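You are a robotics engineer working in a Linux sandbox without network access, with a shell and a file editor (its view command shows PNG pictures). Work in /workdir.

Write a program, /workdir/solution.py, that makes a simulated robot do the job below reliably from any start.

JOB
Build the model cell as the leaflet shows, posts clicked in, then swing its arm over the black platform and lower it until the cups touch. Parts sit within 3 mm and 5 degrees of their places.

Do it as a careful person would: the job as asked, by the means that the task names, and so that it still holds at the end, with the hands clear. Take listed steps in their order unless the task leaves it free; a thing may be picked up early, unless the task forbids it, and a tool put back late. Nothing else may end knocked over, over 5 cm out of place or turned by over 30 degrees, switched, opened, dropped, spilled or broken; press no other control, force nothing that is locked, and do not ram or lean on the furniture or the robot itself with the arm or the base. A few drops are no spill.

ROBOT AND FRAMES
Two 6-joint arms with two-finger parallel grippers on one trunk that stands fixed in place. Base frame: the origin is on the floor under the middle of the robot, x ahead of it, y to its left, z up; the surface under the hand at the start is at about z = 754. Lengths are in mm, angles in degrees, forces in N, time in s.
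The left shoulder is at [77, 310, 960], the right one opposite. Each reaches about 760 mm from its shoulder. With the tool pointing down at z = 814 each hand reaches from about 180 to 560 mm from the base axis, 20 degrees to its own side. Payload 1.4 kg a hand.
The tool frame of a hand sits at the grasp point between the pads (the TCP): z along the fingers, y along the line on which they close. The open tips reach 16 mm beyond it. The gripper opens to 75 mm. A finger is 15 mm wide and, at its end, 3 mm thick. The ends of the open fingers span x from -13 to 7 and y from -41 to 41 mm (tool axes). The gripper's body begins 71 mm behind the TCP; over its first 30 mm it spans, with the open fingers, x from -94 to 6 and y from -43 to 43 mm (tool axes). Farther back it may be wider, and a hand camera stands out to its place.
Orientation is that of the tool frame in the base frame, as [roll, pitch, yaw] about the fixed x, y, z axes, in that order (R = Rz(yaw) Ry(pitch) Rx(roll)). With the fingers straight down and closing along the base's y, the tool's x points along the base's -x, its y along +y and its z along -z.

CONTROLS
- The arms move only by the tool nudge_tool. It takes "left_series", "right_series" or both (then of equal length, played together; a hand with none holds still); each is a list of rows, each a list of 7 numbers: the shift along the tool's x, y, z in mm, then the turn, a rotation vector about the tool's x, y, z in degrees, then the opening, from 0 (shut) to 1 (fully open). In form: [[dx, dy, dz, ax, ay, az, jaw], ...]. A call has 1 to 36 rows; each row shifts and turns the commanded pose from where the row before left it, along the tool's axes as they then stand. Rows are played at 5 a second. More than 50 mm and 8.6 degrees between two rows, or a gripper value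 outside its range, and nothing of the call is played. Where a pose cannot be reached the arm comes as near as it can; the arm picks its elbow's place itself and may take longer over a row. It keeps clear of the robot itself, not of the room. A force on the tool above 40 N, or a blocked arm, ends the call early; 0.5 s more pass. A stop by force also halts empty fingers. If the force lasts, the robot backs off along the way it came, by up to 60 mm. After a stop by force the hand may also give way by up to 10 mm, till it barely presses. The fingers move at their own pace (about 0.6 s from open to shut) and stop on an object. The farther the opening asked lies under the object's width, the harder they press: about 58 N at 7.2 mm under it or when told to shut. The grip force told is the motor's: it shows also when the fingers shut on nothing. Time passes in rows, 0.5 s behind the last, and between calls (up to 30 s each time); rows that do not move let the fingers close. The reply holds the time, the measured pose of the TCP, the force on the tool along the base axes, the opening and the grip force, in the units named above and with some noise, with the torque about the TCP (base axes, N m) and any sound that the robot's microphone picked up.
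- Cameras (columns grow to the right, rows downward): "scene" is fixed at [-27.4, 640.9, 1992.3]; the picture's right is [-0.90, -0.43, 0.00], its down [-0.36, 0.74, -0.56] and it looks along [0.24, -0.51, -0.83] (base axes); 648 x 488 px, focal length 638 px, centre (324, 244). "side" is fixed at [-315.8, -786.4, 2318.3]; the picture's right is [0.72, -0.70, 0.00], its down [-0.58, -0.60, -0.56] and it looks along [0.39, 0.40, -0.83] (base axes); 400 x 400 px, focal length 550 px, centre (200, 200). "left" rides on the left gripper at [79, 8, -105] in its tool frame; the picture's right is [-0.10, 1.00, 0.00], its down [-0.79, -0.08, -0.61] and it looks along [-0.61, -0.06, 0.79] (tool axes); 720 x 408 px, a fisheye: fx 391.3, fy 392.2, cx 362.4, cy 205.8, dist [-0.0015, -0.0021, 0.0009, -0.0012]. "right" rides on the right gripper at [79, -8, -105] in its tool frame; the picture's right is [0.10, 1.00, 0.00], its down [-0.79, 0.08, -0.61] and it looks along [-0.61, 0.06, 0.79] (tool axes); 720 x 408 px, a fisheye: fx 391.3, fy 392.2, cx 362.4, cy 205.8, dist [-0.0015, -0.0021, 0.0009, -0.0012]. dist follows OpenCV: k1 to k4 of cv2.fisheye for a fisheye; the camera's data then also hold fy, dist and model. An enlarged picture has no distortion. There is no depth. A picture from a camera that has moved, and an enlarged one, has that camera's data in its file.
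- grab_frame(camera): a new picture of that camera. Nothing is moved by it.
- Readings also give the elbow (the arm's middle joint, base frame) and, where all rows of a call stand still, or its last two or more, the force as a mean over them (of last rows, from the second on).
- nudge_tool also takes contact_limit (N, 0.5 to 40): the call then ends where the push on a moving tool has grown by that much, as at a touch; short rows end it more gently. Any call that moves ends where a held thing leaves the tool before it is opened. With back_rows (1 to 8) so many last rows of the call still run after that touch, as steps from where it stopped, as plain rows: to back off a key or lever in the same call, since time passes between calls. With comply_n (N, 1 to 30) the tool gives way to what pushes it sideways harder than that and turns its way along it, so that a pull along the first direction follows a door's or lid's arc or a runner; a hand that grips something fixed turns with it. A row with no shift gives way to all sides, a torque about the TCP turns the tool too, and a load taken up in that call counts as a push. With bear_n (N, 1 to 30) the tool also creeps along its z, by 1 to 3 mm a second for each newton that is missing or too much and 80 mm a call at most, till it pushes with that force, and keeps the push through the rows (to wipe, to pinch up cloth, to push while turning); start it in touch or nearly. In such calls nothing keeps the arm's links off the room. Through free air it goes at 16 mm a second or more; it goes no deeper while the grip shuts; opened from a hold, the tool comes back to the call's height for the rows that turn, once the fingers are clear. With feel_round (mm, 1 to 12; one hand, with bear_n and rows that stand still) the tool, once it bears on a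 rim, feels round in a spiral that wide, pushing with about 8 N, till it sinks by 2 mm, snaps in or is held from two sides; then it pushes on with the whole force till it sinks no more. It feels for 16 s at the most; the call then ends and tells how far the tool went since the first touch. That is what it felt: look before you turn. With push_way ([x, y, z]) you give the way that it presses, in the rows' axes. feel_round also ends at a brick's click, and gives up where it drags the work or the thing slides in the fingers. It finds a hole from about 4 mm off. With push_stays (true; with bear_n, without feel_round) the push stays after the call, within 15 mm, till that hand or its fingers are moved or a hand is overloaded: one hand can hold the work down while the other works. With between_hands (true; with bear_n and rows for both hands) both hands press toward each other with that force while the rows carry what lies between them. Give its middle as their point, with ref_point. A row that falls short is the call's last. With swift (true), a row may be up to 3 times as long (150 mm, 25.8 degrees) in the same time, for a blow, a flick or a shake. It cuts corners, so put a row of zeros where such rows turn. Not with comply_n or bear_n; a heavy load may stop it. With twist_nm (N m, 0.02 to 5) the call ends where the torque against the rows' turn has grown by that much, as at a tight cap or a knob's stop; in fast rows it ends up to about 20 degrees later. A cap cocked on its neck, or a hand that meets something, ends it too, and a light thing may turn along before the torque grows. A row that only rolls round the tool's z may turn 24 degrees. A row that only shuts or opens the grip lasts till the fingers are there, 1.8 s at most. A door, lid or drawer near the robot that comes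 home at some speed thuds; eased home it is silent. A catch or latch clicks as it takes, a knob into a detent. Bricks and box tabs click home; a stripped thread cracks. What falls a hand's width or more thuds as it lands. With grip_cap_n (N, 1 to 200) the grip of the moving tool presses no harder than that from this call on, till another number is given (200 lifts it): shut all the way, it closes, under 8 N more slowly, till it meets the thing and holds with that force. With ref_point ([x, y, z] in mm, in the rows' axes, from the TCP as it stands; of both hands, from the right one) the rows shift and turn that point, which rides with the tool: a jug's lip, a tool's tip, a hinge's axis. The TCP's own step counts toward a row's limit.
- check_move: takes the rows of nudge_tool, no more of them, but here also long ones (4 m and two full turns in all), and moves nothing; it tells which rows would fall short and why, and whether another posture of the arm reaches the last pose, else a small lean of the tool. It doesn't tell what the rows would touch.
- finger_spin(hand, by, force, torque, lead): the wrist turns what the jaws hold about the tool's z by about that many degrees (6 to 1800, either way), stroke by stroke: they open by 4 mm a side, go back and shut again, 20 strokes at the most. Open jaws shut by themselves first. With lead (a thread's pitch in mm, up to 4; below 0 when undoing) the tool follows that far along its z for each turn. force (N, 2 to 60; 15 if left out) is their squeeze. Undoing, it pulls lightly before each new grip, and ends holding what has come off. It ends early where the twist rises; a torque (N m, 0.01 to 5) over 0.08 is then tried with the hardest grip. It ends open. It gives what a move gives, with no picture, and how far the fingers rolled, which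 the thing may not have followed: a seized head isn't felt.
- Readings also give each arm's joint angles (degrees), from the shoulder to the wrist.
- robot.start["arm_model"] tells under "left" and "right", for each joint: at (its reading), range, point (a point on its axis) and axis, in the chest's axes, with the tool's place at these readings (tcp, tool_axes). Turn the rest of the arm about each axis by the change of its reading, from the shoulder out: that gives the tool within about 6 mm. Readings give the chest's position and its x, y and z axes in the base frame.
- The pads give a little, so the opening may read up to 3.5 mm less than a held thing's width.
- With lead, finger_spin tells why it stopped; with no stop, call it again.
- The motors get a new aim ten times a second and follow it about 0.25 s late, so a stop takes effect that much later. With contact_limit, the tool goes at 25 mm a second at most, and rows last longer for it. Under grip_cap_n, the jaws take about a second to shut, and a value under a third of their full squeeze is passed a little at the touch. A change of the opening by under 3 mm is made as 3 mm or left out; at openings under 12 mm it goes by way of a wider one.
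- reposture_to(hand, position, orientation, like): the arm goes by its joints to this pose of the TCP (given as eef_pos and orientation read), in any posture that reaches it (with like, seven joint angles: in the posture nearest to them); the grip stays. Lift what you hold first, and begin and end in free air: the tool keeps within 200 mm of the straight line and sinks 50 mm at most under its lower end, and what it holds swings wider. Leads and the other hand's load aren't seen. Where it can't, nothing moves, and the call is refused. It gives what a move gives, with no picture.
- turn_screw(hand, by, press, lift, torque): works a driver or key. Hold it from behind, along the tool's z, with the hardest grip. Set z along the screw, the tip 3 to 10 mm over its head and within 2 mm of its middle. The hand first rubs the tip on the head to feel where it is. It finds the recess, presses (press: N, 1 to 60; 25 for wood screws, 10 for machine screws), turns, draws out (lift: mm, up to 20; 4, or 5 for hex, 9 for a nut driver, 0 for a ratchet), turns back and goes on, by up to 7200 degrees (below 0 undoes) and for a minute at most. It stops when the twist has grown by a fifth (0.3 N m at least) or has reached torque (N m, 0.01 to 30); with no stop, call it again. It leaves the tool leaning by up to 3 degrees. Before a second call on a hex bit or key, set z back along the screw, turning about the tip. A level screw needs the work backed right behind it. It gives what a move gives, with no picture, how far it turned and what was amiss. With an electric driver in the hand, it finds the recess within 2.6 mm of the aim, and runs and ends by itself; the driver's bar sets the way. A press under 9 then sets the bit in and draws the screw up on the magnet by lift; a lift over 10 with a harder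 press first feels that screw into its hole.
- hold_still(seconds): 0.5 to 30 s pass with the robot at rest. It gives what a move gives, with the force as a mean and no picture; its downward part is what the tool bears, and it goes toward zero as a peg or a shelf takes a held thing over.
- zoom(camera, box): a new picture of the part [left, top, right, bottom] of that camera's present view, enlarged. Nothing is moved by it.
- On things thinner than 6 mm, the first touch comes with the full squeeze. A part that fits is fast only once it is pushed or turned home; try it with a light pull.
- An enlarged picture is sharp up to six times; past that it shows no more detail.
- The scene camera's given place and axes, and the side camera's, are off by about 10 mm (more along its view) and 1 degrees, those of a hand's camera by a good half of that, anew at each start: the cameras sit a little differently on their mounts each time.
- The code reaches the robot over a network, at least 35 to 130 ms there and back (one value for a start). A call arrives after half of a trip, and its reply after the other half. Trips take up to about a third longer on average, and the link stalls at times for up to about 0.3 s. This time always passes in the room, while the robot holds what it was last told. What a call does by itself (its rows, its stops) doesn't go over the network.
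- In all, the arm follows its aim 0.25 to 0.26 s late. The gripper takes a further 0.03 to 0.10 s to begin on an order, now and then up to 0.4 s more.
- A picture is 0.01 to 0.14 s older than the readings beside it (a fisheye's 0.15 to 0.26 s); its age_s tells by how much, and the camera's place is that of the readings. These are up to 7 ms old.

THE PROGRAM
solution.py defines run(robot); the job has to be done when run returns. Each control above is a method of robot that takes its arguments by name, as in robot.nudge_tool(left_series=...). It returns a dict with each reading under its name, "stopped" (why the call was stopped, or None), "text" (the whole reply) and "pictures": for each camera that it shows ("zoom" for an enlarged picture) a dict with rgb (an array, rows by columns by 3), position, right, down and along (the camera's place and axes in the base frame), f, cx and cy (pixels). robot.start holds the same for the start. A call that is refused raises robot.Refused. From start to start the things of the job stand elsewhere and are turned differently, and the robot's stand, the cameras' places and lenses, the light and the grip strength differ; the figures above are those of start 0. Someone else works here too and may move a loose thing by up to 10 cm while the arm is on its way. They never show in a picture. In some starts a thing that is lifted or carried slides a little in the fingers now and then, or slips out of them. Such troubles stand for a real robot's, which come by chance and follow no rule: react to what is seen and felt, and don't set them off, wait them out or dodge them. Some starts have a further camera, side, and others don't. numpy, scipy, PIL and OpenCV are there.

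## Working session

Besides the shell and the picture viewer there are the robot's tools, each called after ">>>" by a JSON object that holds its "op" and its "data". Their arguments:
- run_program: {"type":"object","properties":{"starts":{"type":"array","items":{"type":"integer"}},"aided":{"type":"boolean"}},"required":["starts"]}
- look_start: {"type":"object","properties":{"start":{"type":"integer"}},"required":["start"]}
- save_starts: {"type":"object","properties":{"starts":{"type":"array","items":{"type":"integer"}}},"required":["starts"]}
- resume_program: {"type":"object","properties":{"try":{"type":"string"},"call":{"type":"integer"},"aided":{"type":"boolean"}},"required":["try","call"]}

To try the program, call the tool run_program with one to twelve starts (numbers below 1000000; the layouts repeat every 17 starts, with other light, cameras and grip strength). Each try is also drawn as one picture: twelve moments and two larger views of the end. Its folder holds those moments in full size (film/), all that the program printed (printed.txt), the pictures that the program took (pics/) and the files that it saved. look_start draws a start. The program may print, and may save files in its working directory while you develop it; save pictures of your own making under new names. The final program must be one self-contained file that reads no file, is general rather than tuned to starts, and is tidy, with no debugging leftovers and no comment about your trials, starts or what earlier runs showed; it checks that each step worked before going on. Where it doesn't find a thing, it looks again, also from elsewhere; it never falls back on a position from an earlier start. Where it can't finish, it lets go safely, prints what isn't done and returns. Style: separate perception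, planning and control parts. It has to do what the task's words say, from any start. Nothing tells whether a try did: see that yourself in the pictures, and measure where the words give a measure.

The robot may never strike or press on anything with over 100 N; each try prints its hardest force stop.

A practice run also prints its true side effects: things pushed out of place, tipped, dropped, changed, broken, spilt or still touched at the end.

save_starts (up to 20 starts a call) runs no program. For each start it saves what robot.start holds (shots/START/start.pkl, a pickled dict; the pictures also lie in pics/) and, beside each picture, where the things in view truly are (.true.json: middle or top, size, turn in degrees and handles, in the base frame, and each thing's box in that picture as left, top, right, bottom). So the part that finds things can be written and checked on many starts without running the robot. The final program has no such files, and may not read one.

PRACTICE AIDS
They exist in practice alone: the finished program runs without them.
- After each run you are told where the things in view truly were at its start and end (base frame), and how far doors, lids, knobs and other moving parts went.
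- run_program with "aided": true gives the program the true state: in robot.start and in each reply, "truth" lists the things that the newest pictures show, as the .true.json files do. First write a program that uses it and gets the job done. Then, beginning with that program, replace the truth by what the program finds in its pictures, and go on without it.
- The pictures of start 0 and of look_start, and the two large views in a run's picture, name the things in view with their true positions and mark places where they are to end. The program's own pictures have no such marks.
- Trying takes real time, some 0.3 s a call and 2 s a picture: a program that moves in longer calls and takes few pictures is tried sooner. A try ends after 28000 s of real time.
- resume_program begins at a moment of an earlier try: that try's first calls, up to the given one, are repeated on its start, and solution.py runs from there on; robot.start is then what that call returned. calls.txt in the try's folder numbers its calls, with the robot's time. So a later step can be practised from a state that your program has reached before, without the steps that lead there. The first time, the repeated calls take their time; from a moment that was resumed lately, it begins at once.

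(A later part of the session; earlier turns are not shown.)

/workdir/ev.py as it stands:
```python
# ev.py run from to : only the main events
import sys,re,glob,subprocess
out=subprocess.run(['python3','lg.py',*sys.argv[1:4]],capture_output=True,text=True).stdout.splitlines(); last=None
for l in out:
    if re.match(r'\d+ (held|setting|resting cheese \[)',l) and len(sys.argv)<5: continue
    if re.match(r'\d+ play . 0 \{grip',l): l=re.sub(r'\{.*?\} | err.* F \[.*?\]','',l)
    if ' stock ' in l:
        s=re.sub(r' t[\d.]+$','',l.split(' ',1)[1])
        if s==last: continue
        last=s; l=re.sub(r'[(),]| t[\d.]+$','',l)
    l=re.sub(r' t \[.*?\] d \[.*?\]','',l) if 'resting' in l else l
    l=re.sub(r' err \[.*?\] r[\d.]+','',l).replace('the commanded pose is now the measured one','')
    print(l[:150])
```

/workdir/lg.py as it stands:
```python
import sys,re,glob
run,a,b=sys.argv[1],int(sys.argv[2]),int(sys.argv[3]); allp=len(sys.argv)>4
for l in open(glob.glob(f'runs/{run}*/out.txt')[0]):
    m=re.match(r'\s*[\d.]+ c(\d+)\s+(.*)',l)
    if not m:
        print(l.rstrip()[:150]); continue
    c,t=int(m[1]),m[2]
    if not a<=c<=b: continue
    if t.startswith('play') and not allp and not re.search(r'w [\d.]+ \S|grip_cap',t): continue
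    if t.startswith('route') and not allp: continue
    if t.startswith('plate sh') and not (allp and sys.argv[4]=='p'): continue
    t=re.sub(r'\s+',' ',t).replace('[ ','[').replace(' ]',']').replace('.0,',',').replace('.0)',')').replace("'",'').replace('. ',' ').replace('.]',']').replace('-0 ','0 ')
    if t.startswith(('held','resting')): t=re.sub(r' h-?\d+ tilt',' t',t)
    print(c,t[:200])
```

```bash
cd /workdir; grep DROPS runs/040_start68/out.txt runs/040_start71/out.txt | cut -c1-150; python3 ev.py 040_start68 0 170 | grep -v "plate None" | head -34 | cut -c1-140; echo; python3 ev.py 040_start71 228 432 | grep -v "plate None" | head -10 | cut -c1-140
```

```text
runs/040_start68/out.txt:   0.1 c0 DROPS [['post', 0, 0.3165203009611338]] ['scene', 'right', 'left']
runs/040_start71/out.txt:   0.1 c0 DROPS [['post', 0, 0.7608383353110774]] ['scene', 'right', 'left']
0 DROPS [[post, 0, 0.3165203009611338]] [scene, right, left]
1 stock [ch -116 446 po 36 286 po 40 234 pl -16 -290]
19 model [70.09 35.19] guesses 1 [70 35] TRUE [35, 70.0]
20 stock [ch -116 469 ch -52 257 po 44 249 po 40 341 po 44 297 pl -16 -291]
20 plan cheese [-52 257 1] (352, right, 0, 105, 75) t11.3
22 stock [ch -116 469 ch -51 258 po 44 249 po 40 341 po 44 297 pl -16 -291]
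27 play r 0 p[-49.7 252.5 3.5] h105 l0 w 49.9
45 plan cheese [-116 469 1] (323, left, 20, -75, 75) t3.6
48 stock [ch -117 443 po 44 249 po 40 341 po 44 297 pl -16 -291]
53 play l 0 p[-120.1 449.3 4.4] h-75 l20 w 49.4
67 stock [po 44 249 po 40 341 po 44 297 pl -16 -291]
85 play l 12 p[-255.6 391.9 215.8] h31 l5 F [1 0 2] w 75.0 left hand out of reach, approached as far as the arm can: row 10 (row 10: the arm
85 TROUBLE Halted the left arm did not get through its move
127 stock [po 44 249 po 40 341 po 44 297 pl -16 -291 ch -200 -63]
127 plan cheese [-200 -63 1] (196, right, -10, 0, 75) t6.0
129 stock [po 44 249 po 40 341 po 44 297 pl -16 -291 ch -200 -60]
131 resting cheese False 1.00/12 TRUE [-200 -61 1] -136.0
132 plan cheese [-200 -60 1] (209, right, -10, 0, 75) t5.1
136 resting cheese False 0.00/0 0.00/0 TRUE [-200 -61 1] -136.0
137 plan cheese [-200 -60 1] (208, right, -10, 0, 75) t4.7
141 resting cheese False 0.00/0 0.00/0 TRUE [-200 -61 1] -136.0
142 plan cheese [-200 -60 2] (207, right, -10, 0, 75) t6.9
146 resting cheese False 1.00/9 TRUE [-200 -61 1] -136.0
147 plan cheese [-200 -60 2] (208, right, -10, 0, 75) t6.4
151 resting cheese False 1.00/8 TRUE [-200 -61 1] -136.0
152 plan cheese [-200 -60 2] (208, right, -10, 0, 75) t4.4
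156 resting cheese False 1.00/8 TRUE [-200 -61 1] -136.0
157 plan cheese [-200 -60 2] (207, right, -10, 0, 75) t5.1
161 resting cheese False 1.00/10 TRUE [-200 -61 1] -136.0
162 plan cheese [-200 -60 2] (208, right, -10, 0, 75) t11.2
166 resting cheese False 1.00/13 TRUE [-200 -61 1] -136.0
167 TROUBLE Trouble no part for the next step could be picked up

231 play r 0 p[-125.6 292.7 3.3] h150 l-20 w 10.8
232 play r 7 p[-127.2 289.8 58.1] h150 l-20 F [0 0 -0] w 0.0 stopped in row 9 (right hand): the held thing left the tool; 
232 TROUBLE Halted the right arm did not get through its move
238 stock [pl -172 -279 ly -139 297]
249 resting lying_post [-144.3 298.6 -8.1] 0.87/317 0.87/317 0.87/316 TRUE [-100 274 -62] 61.0
249 stock [pl -172 -279 ly -144 299]
249 plan lying_post [-144 299 -8] (67, right, -20, -29, 32) t0.2
252 resting lying_post [-144.1 299.2 -8.1] 0.95/124 0.95/124 0.94/123 TRUE [-100 274 -62] 61.0
254 resting lying_post [-143.6 299.1 -8.1] 0.90/114 0.90/114 TRUE [-100 274 -62] 61.0
257 play r 0 p[-147.6 296.9 3.2] h151 l-20 w 10.8
```

```bash
cd /workdir && ls && wc -l src/*.py
```

```text
__pycache__
body.py
build.sh
calib0.py
calib1.py
calib2.py
crop.py
dev.py
e1.py
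e10.py
e11.py
e2.py
e3.py
e4.py
e5.py
e6.py
e7.py
e8.py
e9.py
ev.py
exp.sh
fixedcams.pkl
geo.py
hops.py
ideal.py
lg.py
lib.py
mkset.py
mont.py
pics
poses.pkl
reg.py
replay.py
runs
set.pkl
shots
solution.py
src
start0
sub.py
t1.py
t10.py
t11.py
t12.py
t2.py
t20.py
t21.py
t22.py
t3.py
t30.py
t31.py
t32.py
t33.py
t4.py
t40.py
t41.py
t42.py
t43.py
t44.py
t45.py
t5.py
t50.py
t51.py
t52.py
t53.py
t54.py
t55.py
t56.py
t57.py
t58.py
t59.py
t6.py
t60.py
t7.py
t8.py
t9.py
tr.py
v
   191 src/a_geometry.py
   117 src/b_parts.py
   377 src/c_vision.py
   452 src/d_finding.py
   118 src/e_kinematics.py
   300 src/f_planning.py
   194 src/g_control.py
   187 src/h_job.py
   261 src/i_handling.py
   150 src/j_job.py
   120 src/z_dev.py
  2467 total
```

```bash
cd /workdir && cat src/i_handling.py
```

```text
# ---------------------------------------------------------------------------------------------
# Control: handling the parts and the model arm
# ---------------------------------------------------------------------------------------------


class Handler(Lookout):
    def __init__(self, robot):
        super().__init__(robot)
        self.misjudged = 0.0  # how much more the model arm's swing was seen to be than the hand on it told

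    def pick(self, thing, plan):
        """Takes a part from where it lies; False if it was not there, or had to be laid down again for a better grip."""
        arm, kind, grip = plan.arm, thing.kind, plan.grip

        def grasp(back=0):
            turned = heading_of((inverse(thing.pose) @ plan.pose)[:, 0])
            return backed_off(thing.pose @ upright((0, 0, 0), turned - wrap(turned, kind.period)) @ grip, back)

        self.make_way(arm)
        arm.opening = plan.opening
        self.travel(arm, grasp(HOVER))
        if not self.sight(arm, thing, wide=True):
            self.bench.dismiss(thing)
            self.bench.missed = thing.place
            return False
        planner = Planner(arm, self.bench.solids(arm, thing))
        miss = step_between(arm.tool, grasp(HOVER))
        if thing.kind is not kind or norm(miss[3:]) > 50 or norm(miss[:3]) > 25 * DEG or (planner.room([grasp()]) or 0) < 2:
            return False
        arm.move(grasp(HOVER), grasp(42))
        before = thing.place
        if not self.sight(arm, thing) or norm(thing.place - before) > 6:
            arm.move(backed_off(arm.tool, 40))
            return False
        arm.move(grasp(25), grasp(8), grasp(3), grasp())
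        arm.settle(grasp(), 1.5)
        arm.shut()
        if abs(arm.width + 1.5 - kind.width(grip)) > 5:
            arm.release(plan.opening)
            arm.move(grasp(42))
            return False
        self.bench.things.remove(thing)
        self.bench.vacated.append(thing)
        arm.load = Load(kind, shifted(inverse(grip), carry(inverse(arm.tool), grasp()[:3, 3]) * (1, 0, 1)), arm.width)
        arm.move(shifted(arm.tool, kind.lift * UP), step=10)
        if not plan.direct and not (kind is LYING_POST and self.stand_up(arm)):
            self.lay_aside(arm)
            return False
        if kind is not POST:  # in the rack, the next post may hide its foot
            self.see_load(arm)
        return True

    def stand_up(self, arm):
        """Lets the table turn a post that is held crosswise, in a light grip; False if there is no room for that."""
        plan = plan_uprighting(self.bench, arm)
        if plan:
            tools, post = plan
            self.travel(arm, shifted(tools[0], 25 * UP))
            arm.move(tools[0], step=5)
            arm.shut(force=10)
            arm.move(*tools[1:], step=6)
            for _ in range(2):  # the friction of the pads holds the hand up
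                arm.correct(tools[-1], most_lead=20)
            arm.shut()
            arm.load = Load(POST, inverse(tools[-1]) @ post, arm.width)
            arm.move(shifted(arm.tool, POST.lift * UP), step=10)
        return bool(plan)

    def lay_aside(self, arm):
        """Puts the held part down in the open, where it can be gripped as it should be."""
        pose, kind = plan_laying(self.bench, arm), arm.load.kind
        tool = pose @ inverse(arm.load.pose)
        self.travel(arm, shifted(tool, 40 * UP))
        arm.move(shifted(tool, 8 * UP), shifted(tool, 3 * UP), tool)
        arm.settle(tool, 2, rounds=2)
        arm.release(min(arm.width + 16, JAW_SPAN))
        flat = Thing(CHEESE, frame((*pose[:2, 3], TABLE_Z + CHEESE_HEIGHT / 2)))
        self.bench.things.append(flat if kind is ROLLED_CHEESE else Thing(kind, pose))
        arm.move(drawn_back(tool, 50), step=8)

    def fetch(self, find, goal, approach):
        """Picks up the nearest of the parts that find() gives, in a grip that suits the goal; returns the arm."""
        for _ in range(8):
            things = sorted(find(), key=lambda thing: (thing.kind.fallen, norm(thing.place - goal[:3, 3])))
            plans = ((thing, plan_transfer(self.bench, thing, goal, approach)) for thing in things if self.survey(thing))
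            thing, plan = next((pair for pair in plans if pair[1]), (None, None))
            if not plan:
                self.bench.dismiss(*things)
            elif self.pick(thing, plan):
                return plan.arm
        raise Trouble("no part for the next step could be picked up")

    def bring(self, arm, goal, approach, hover):
        """Carries the held part by way of one offset from the goal to another; returns the goal as it is turned."""
        kind = arm.load.kind
        put = plan_put(arm, Planner(arm, self.bench.solids(arm), kind.opening), kind, inverse(arm.load.pose), goal, approach)
        if not put:
            raise Trouble(f"the {kind.name} cannot be put down as it is held")
        self.travel(arm, shifted(put.pose, approach) @ inverse(arm.load.pose))
        tool = shifted(put.pose, hover) @ inverse(self.see_load(arm)) @ arm.tool
        arm.move(nudged(tool, 0.2 * step_between(tool, arm.tool)), tool, step=6)
        arm.settle(tool, 3, rounds=1)
        return put.pose

    def sink(self, arm, see, goal, rock, done, tries=4):
        """Sets what is seen down lightly, each time nearer to a goal just under its place; lifts it if that fails."""
        seen, clear = see(arm), 0.0
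        for _ in range(tries):
            miss, aimed, held = step_between(seen, goal), arm.aimed, inverse(arm.tool) @ seen
            low = nudged(seen, miss * (0.7, 0.7, 0.7, 0.55, 0.55, 0)) @ inverse(seen) @ aimed
            low[2, 3] = arm.tool[2, 3] + miss[5]
            down = [shifted(low, height * UP) for height in (11, 8, 5.5, 3.5, 1.5, 0)]
            around = [shifted(low, rock * level(heading)) for heading in (0, 180, 90, 270) if rock]
            arm.move(shifted(aimed, clear * UP), *down, *around, low)
            seen, clear = see(arm), 7.0
            if done(seen[:3, 3]) and abs((arm.tool @ held - seen)[2, 3]) < 2.5:
                return True
            if norm((arm.aimed - arm.tool)[:2, 3]) > 11 or seen[2, 3] - goal[2, 3] > 20:
                break
        arm.move(arm.tool, shifted(arm.tool, 16 * UP), step=5)
        return False

    def put(self, arm, goal, approach, hover, depth, rock, done):
        """Brings the held part and sinks it until it is done; a fresh start from above shows anew how it is held."""
        for _ in range(4):
            pose = self.bring(arm, goal, approach, hover)
            if self.sink(arm, self.see_load, shifted(pose, -depth * UP), rock, done):
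                return pose
        raise Trouble(f"the {arm.load.kind.name} does not go into its place")

    def set_down(self, arm, goal, tolerance):
        """Sets the held part on a flat place, within a tolerance; returns the part."""
        pose = self.put(arm, goal, 25 * UP, 10 * UP, 2, 0, lambda place: norm((place - goal[:3, 3])[:2]) < tolerance)
        return self.leave(arm, shifted(pose, (arm.tool @ arm.load.pose - pose)[:3, 3] * (1, 1, 0)))

    def gauge_post(self, arm, hole, outward):
        """Rests the held post on the plate beside a hole, which tells how far from the camera it is held."""
        self.bring(arm, frame(hole), post_approach(outward), 20 * UP + 14 * outward)
        arm.push(5, shifted(arm.tool, (PEG_LENGTH - (arm.tool @ arm.load.pose)[2, 3]) * UP))
        seen = self.see_load(arm)
        tool = seen @ inverse(arm.load.pose)
        arm.load.pose = inverse(tool) @ propped(seen, (tool @ arm.calibration.mount)[:3, 3])
        arm.move(arm.tool, shifted(arm.tool, 12 * UP), step=6)

    def set_in_hole(self, arm, hole, outward):
        """Brings the held post to a hole from the side that is free, and lets its peg sink in."""
        self.put(arm, frame(hole), post_approach(outward), 17 * UP + 3.5 * outward, -3, 3.5, lambda place: place[2] < 7)

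    def let_go(self, arm):
        kind = arm.load.kind
        arm.release(kind.opening)
        arm.move(shifted(arm.tool, min(kind.lift, 50) * UP))

    def leave(self, arm, pose):
        """Lets go of the held part at this pose, and returns it."""
        thing = Thing(arm.load.kind, pose)
        self.bench.things.append(thing)
        self.let_go(arm)
        return thing

    def free_places(self, kind):
        """Poses off the plate from which such parts were taken, and where nothing stands now."""
        return [old.pose for old in reversed(self.bench.vacated) if old.kind is kind and ground_under(old.place) < 0
                and all(norm((old.place - thing.place)[:2]) > kind.opening for thing in self.bench.things)]

    def put_back(self, arm):
        """Returns the held part to a free place, or else lowers it until it touches."""
        kind = arm.load.kind
        arm.move(shifted(arm.tool, 25 * UP), step=8)
        for pose in self.free_places(kind):
            with suppress(Trouble):
                if kind is not POST:
                    return self.set_down(arm, pose, 8)
                self.set_in_hole(arm, pose[:3, 3], 0 * UP)
                return self.leave(arm, pose)
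            if not arm.holding:
                return None
        arm.play(poses_between(arm.aim, shifted(arm.aim, -200 * UP), 5, 4), contact_limit=6)
        return self.let_go(arm)

    def press_cap(self, post):
        """Presses a post that stands in its hole with the shut fingertips; returns whether it clicked."""
        plan = plan_transfer(self.bench, post, post.pose, 30 * UP)
        if not plan:
            raise Trouble("a post cannot be reached")
        arm, cap = plan.arm, shifted(plan.pose, (POST_HEIGHT + 1.5) * UP)
        tip = inverse(hand_pose((0, 0, 0), 0, plan.lean) @ frame((np.clip(0.4 * plan.lean, -4, 4), 0, -FINGER_TIP[0][2])))
        self.make_way(arm)
        arm.opening, arm.clicked = 0.0, False
        self.travel(arm, shifted(cap, 30 * UP) @ inverse(tip))
        if not self.sight(arm, post) or norm(post.place - plan.pose[:3, 3]) > 6:
            self.bench.things.remove(post)
            raise Trouble("a post does not stand in its hole")
        post.pose = plan.pose
        arm.move(shifted(cap, 15 * UP) @ inverse(tip))
        if self.sink(arm, lambda arm: self.see_tool(self.look(arm), arm) @ tip, shifted(cap, -4 * UP), 0,
                     lambda place: norm((place - cap[:3, 3])[:2]) < 1.3, tries=8):
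            arm.press()
        arm.move(shifted(arm.tool, 8 * UP), shifted(arm.tool, 25 * UP))
        return arm.clicked

    def steer(self, plan, joint):
        """Turns the gripped model arm to the plan's end or onto something; the command leads by what its friction takes."""
        arm, bench = plan.arm, self.bench
        pose, command = model_pose(bench.setting), bench.setting
        grip, held = inverse(pose) @ arm.aimed, carry(inverse(arm.tool) @ pose, plan.point) * (1, 0, 1)
        way, moved = np.sign(plan.end - command)[joint], np.inf

        def felt():
            return model_setting(plan.point, carry(arm.tool, held)) + (self.misjudged, 0)

        bench.setting = felt()
        for _ in range(20):
            left = plan.end - bench.setting
            touching = joint == RISE and bench.setting[RISE] < 3 and moved < 0.2
            if left[joint] * way < 0.2 or touching or norm(command - bench.setting) > 20:
                break
            step = np.clip(0.7 * left, -12, 12)
            step[joint] = way * max(way * step[joint], 0.7)
            arm.move(*(model_pose(s) @ grip for s in np.linspace(command, command + step, 6)[1:]))
            command, moved = command + step, abs(felt() - bench.setting)[joint]
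            bench.setting = felt()

    def bear_down(self, arm):
        """Lowers the gripped model arm until it yields no more or pushes back; returns whether it came to rest on something."""
        free = norm(arm.force)
        for _ in range(4):
            before = arm.tool
            arm.move(shifted(arm.aimed, -4 * UP), step=2)
            if before[2, 3] - arm.tool[2, 3] < 1 or norm(arm.force) > free + 7:
                return True
        return False

    def turn_model(self, joint, goal):
        """Grips the model's forearm, takes it towards a setting and lets go; returns whether its cups were felt to land."""
        plan = plan_handhold(self.bench, goal)
        if not plan:
            raise Trouble("the model arm cannot be gripped")
        arm = plan.arm

        def grasp(back=0):
            return drawn_back(model_pose(self.bench.setting) @ plan.grip, back)

        self.make_way(arm)
        arm.opening = MODEL_OPENING
        self.travel(arm, grasp(HOVER))
        self.see_model([self.look(arm)])
        arm.move(grasp(40), grasp(10), grasp(3), grasp())
        arm.settle(grasp(), 2)
        arm.shut()
        self.steer(plan, joint)
        landed = joint == RISE and self.bench.setting[RISE] < 3.5 and self.bear_down(arm)
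        arm.move(shifted(arm.tool, -2.5 * landed * UP))
        arm.release(MODEL_OPENING)
        arm.move(grasp(20), grasp(HOVER))
        felt = self.bench.setting[SWING] - self.misjudged
        self.see_model(self.views_of(carry(model_pose(self.bench.setting), WRIST), 250, (-35, 35))[1])
        self.misjudged = np.clip(self.bench.setting[SWING] - felt, -3, 3)
        return landed
```

```bash
cd /workdir && cat src/h_job.py
```

```text
# ---------------------------------------------------------------------------------------------
# Control: looking about
# ---------------------------------------------------------------------------------------------

HANDS = ("left", "right")


class Lookout:
    """Takes the cameras where they are needed, and keeps the record of the bench true."""

    def __init__(self, robot):
        self.robot = robot
        self.bench = Bench()
        self.arms = self.bench.arms
        self.fixed = {}  # for each fixed camera, how much of the plate it has seen at best, and its pose by that

    def grab(self, name):
        return View(self.robot.grab_frame(camera=name)["pictures"][name])

    def glance(self, turned):
        """Views from all cameras, for which the hands rise and turn aside; they return to where they were."""
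        def play(way):
            rows = [[0, 0, -10 * way, 0, 0, turned / 5 * way, 1]] * 5 + [[0, 0, 0, 0, 0, 0, 1]] * 2
            self.robot.nudge_tool(left_series=rows, right_series=rows)

        play(1)
        views = [self.grab(name) for name in self.robot.start["pictures"]]
        play(-1)
        return views

    def find_cell(self):
        """Finds the plate, which defines the cell's frame, and places the arms by it."""
        views = {name: View(picture) for name, picture in self.robot.start["pictures"].items()}
        base = locate_base(list(views.values()))
        for turned in (40, -40):
            if base is None:
                base = locate_base(self.glance(turned))
        if base is None:
            raise Trouble("the red plate is not in view")
        for side in HANDS:
            self.arms.append(Arm(self.robot, side, base, views[side]))
            self.arms[-1].place_view(views[side], self.bench.solids(self.arms[-1]))

    def fixed_views(self):
        """New pictures from the fixed cameras, without the parts that the robot covers."""
        views = {name: self.grab(name) for name in self.robot.start["pictures"] if name not in HANDS}
        for name, view in views.items():
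            fit = locate_roughly(view, self.arms[-1].calibration.base, self.bench.setting)
            count = fit.count if fit else 0
            if name not in self.fixed or count >= self.fixed[name][0]:
                self.fixed[name] = count, view.pose
            view.pose = self.fixed[name][1]
            for solid in self.bench.robot_solids():
                view.hide(hull_points(solid._replace(radius=0.8 * solid.radius)))
        return list(views.values())

    def travel(self, arm, tool):
        planner = Planner(arm, self.bench.solids(arm))
        goal = planner.reach(tool)
        if goal is None:
            raise Trouble("a pose is out of reach")
        arm.follow(planner.route(arm.angles, goal))

    def look(self, arm):
        return arm.look(self.bench.solids(arm))

    def look_at(self, arm, point, turned=0, distance=300, lean=5):
        """Takes the hand to where it sees the point, about this far turned from the arm's line; None if it cannot."""
        planner = Planner(arm, self.bench.solids(arm))
        heading = heading_of(point - arm.foot) + turned
        options = sorted(product((0, 20, -20, 45, -45), (5, 20, -10, 35), (0, 50, -50, 100)),
                         key=lambda option: abs(option[0]) + abs(option[1] - lean) + abs(option[2]) / 3)
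        for aside, leaning, farther in options:
            tool = looking_at(point, heading + aside, leaning, distance + farther)
            if (planner.room([tool]) or 0) > 35:
                self.travel(arm, tool)
                return self.look(arm)
        return None

    def park(self, arm):
        """Folds the arm back to its own side."""
        outward = np.sign(arm.chain.points[0, 1])
        place = arm.chain.points[0] + 270 * level(45 * outward) + vec(0, 0, 40)
        tool = arm.calibration.base @ hand_pose(place, 35 * outward, 10)
        if norm(tool[:3, 3] - arm.tool[:3, 3]) > 25:
            self.travel(arm, tool)

    def get_bearings(self):
        """Calibrates both arms by looks at the plate, and takes stock of the table."""
        self.find_cell()
        views = self.fixed_views()
        self.bench.fixtures = [leaflet_solid(pose) for pose in spot_leaflet(views, Floor((200, 0), 330, 600))]
        self.bench.take_stock(views)
        views = []
        for arm in reversed(self.arms):
            side = np.sign(arm.foot[1] - np.mean([other.foot[1] for other in self.arms]))
            for y, turned, distance in ((100, 0, 340), (120, 35, 280), (110, -35, 280), (250, -15 * side, 340)):
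                views.append(self.look_at(arm, vec(-60, side * y, 0), turned, distance))
            if len(arm.calibration.sightings) < 3:
                raise Trouble(f"the {arm.side} hand's camera does not find the plate")
            self.park(arm)
        views = [view for view in views if view]
        self.see_model(views)
        views += self.fixed_views()
        self.bench.things = []
        self.bench.fixtures = [leaflet_solid(pose) for pose in spot_leaflet(views, Floor((200, 0), 330, 600))]
        self.bench.take_stock(views)
        self.bench.fixtures += [placed_at(post.pose, [RACK])[0] for post in self.bench.loose(POST)]

    def make_way(self, arm=None):
        """Parks the arms, but for one."""
        for other in self.arms:
            if other is not arm:
                self.park(other)

    def views_of(self, point, distance, turns, lean=5):
        """Pictures of a point from the nearer hand, taken from several sides."""
        for arm in sorted(self.arms, key=lambda arm: norm(arm.foot - point)):
            self.make_way(arm)
            views = [view for view in (self.look_at(arm, point, turned, distance, lean) for turned in turns) if view]
            if views:
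                return arm, views
        raise Trouble("no hand can look at a place")

    def search(self, kind):
        """The loose parts of a kind, however they rest; where none is known, it looks again and then from elsewhere."""
        bench, kinds = self.bench, akin(kind)
        if not bench.loose(*kinds):
            self.make_way()
            bench.take_stock(self.fixed_views())
        points = plan_search(bench)
        for turned, point in product((0, 40, -40), points):
            if bench.loose(*kinds):
                return bench.loose(*kinds)
            if point is points[0]:
                bench.mistaken.clear()
            with suppress(Trouble):
                bench.take_stock(self.views_of(point, 360, [turned])[1])
        raise Trouble(f"no {kind.name} is to be seen")

    def sight(self, arm, thing, views=None, wide=False):
        """Measures a resting part, by default in a new picture; False if it is not there."""
        views = views or [self.look(arm)]
        others = [carry(other.pose, CHEESE.corners) for other in self.bench.things if other.kind is CHEESE and other is not thing]
        found = measure_resting([view.without(others) for view in views], thing,
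                                Obstacles(self.bench.solids(arm, thing) + GROUND), wide)
        if found:
            thing.kind, thing.pose = found.kind, found.pose
        if wide:
            self.bench.take_stock(views)
        return bool(found) and thing in self.bench.things

    def survey(self, thing):
        """Measures a toppled post from two sides, as it may lie across something; False if it is not there."""
        if thing.kind is not LYING_POST:
            return thing in self.bench.things
        arm, views = self.views_of(thing.middle, 280, (-45, 45))
        return self.sight(arm, thing, views, wide=True)

    def see_tool(self, view, arm):
        return view.pose @ inverse(arm.calibration.mount)

    def see_load(self, arm):
        """Measures the held part in a new picture and returns its pose in the cell."""
        load, view = arm.load, self.look(arm)
        if load.kind is not PLATFORM:
            view.hidden[:] = 0
        for hole in self.bench.holes if load.kind is POST else ():
            view.hide(hole + ring(HOLE_RADIUS + 1, 0))
        tool = self.see_tool(view, arm)
        pose = measure_held(view, load.kind, tool @ load.pose, Obstacles(self.bench.solids(arm) + GROUND))
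        if pose is None or not arm.holding:
            raise Trouble(f"the {load.kind.name} is not in the hand")
        load.pose = inverse(tool) @ pose
        return pose

    def see_model(self, views):
        """Measures the model arm's setting, searching its whole range where it is not as expected."""
        everywhere = [vec(*setting) for setting in product(range(-20, 90, 10), range(0, 45, 10))]
        for guesses, sigma in (([self.bench.setting], 3), (everywhere, 6)):
            setting = measure_model(views, guesses, sigma)
            if setting is not None:
                self.bench.setting = setting
                return
        raise Trouble("the model arm is not to be seen")
```

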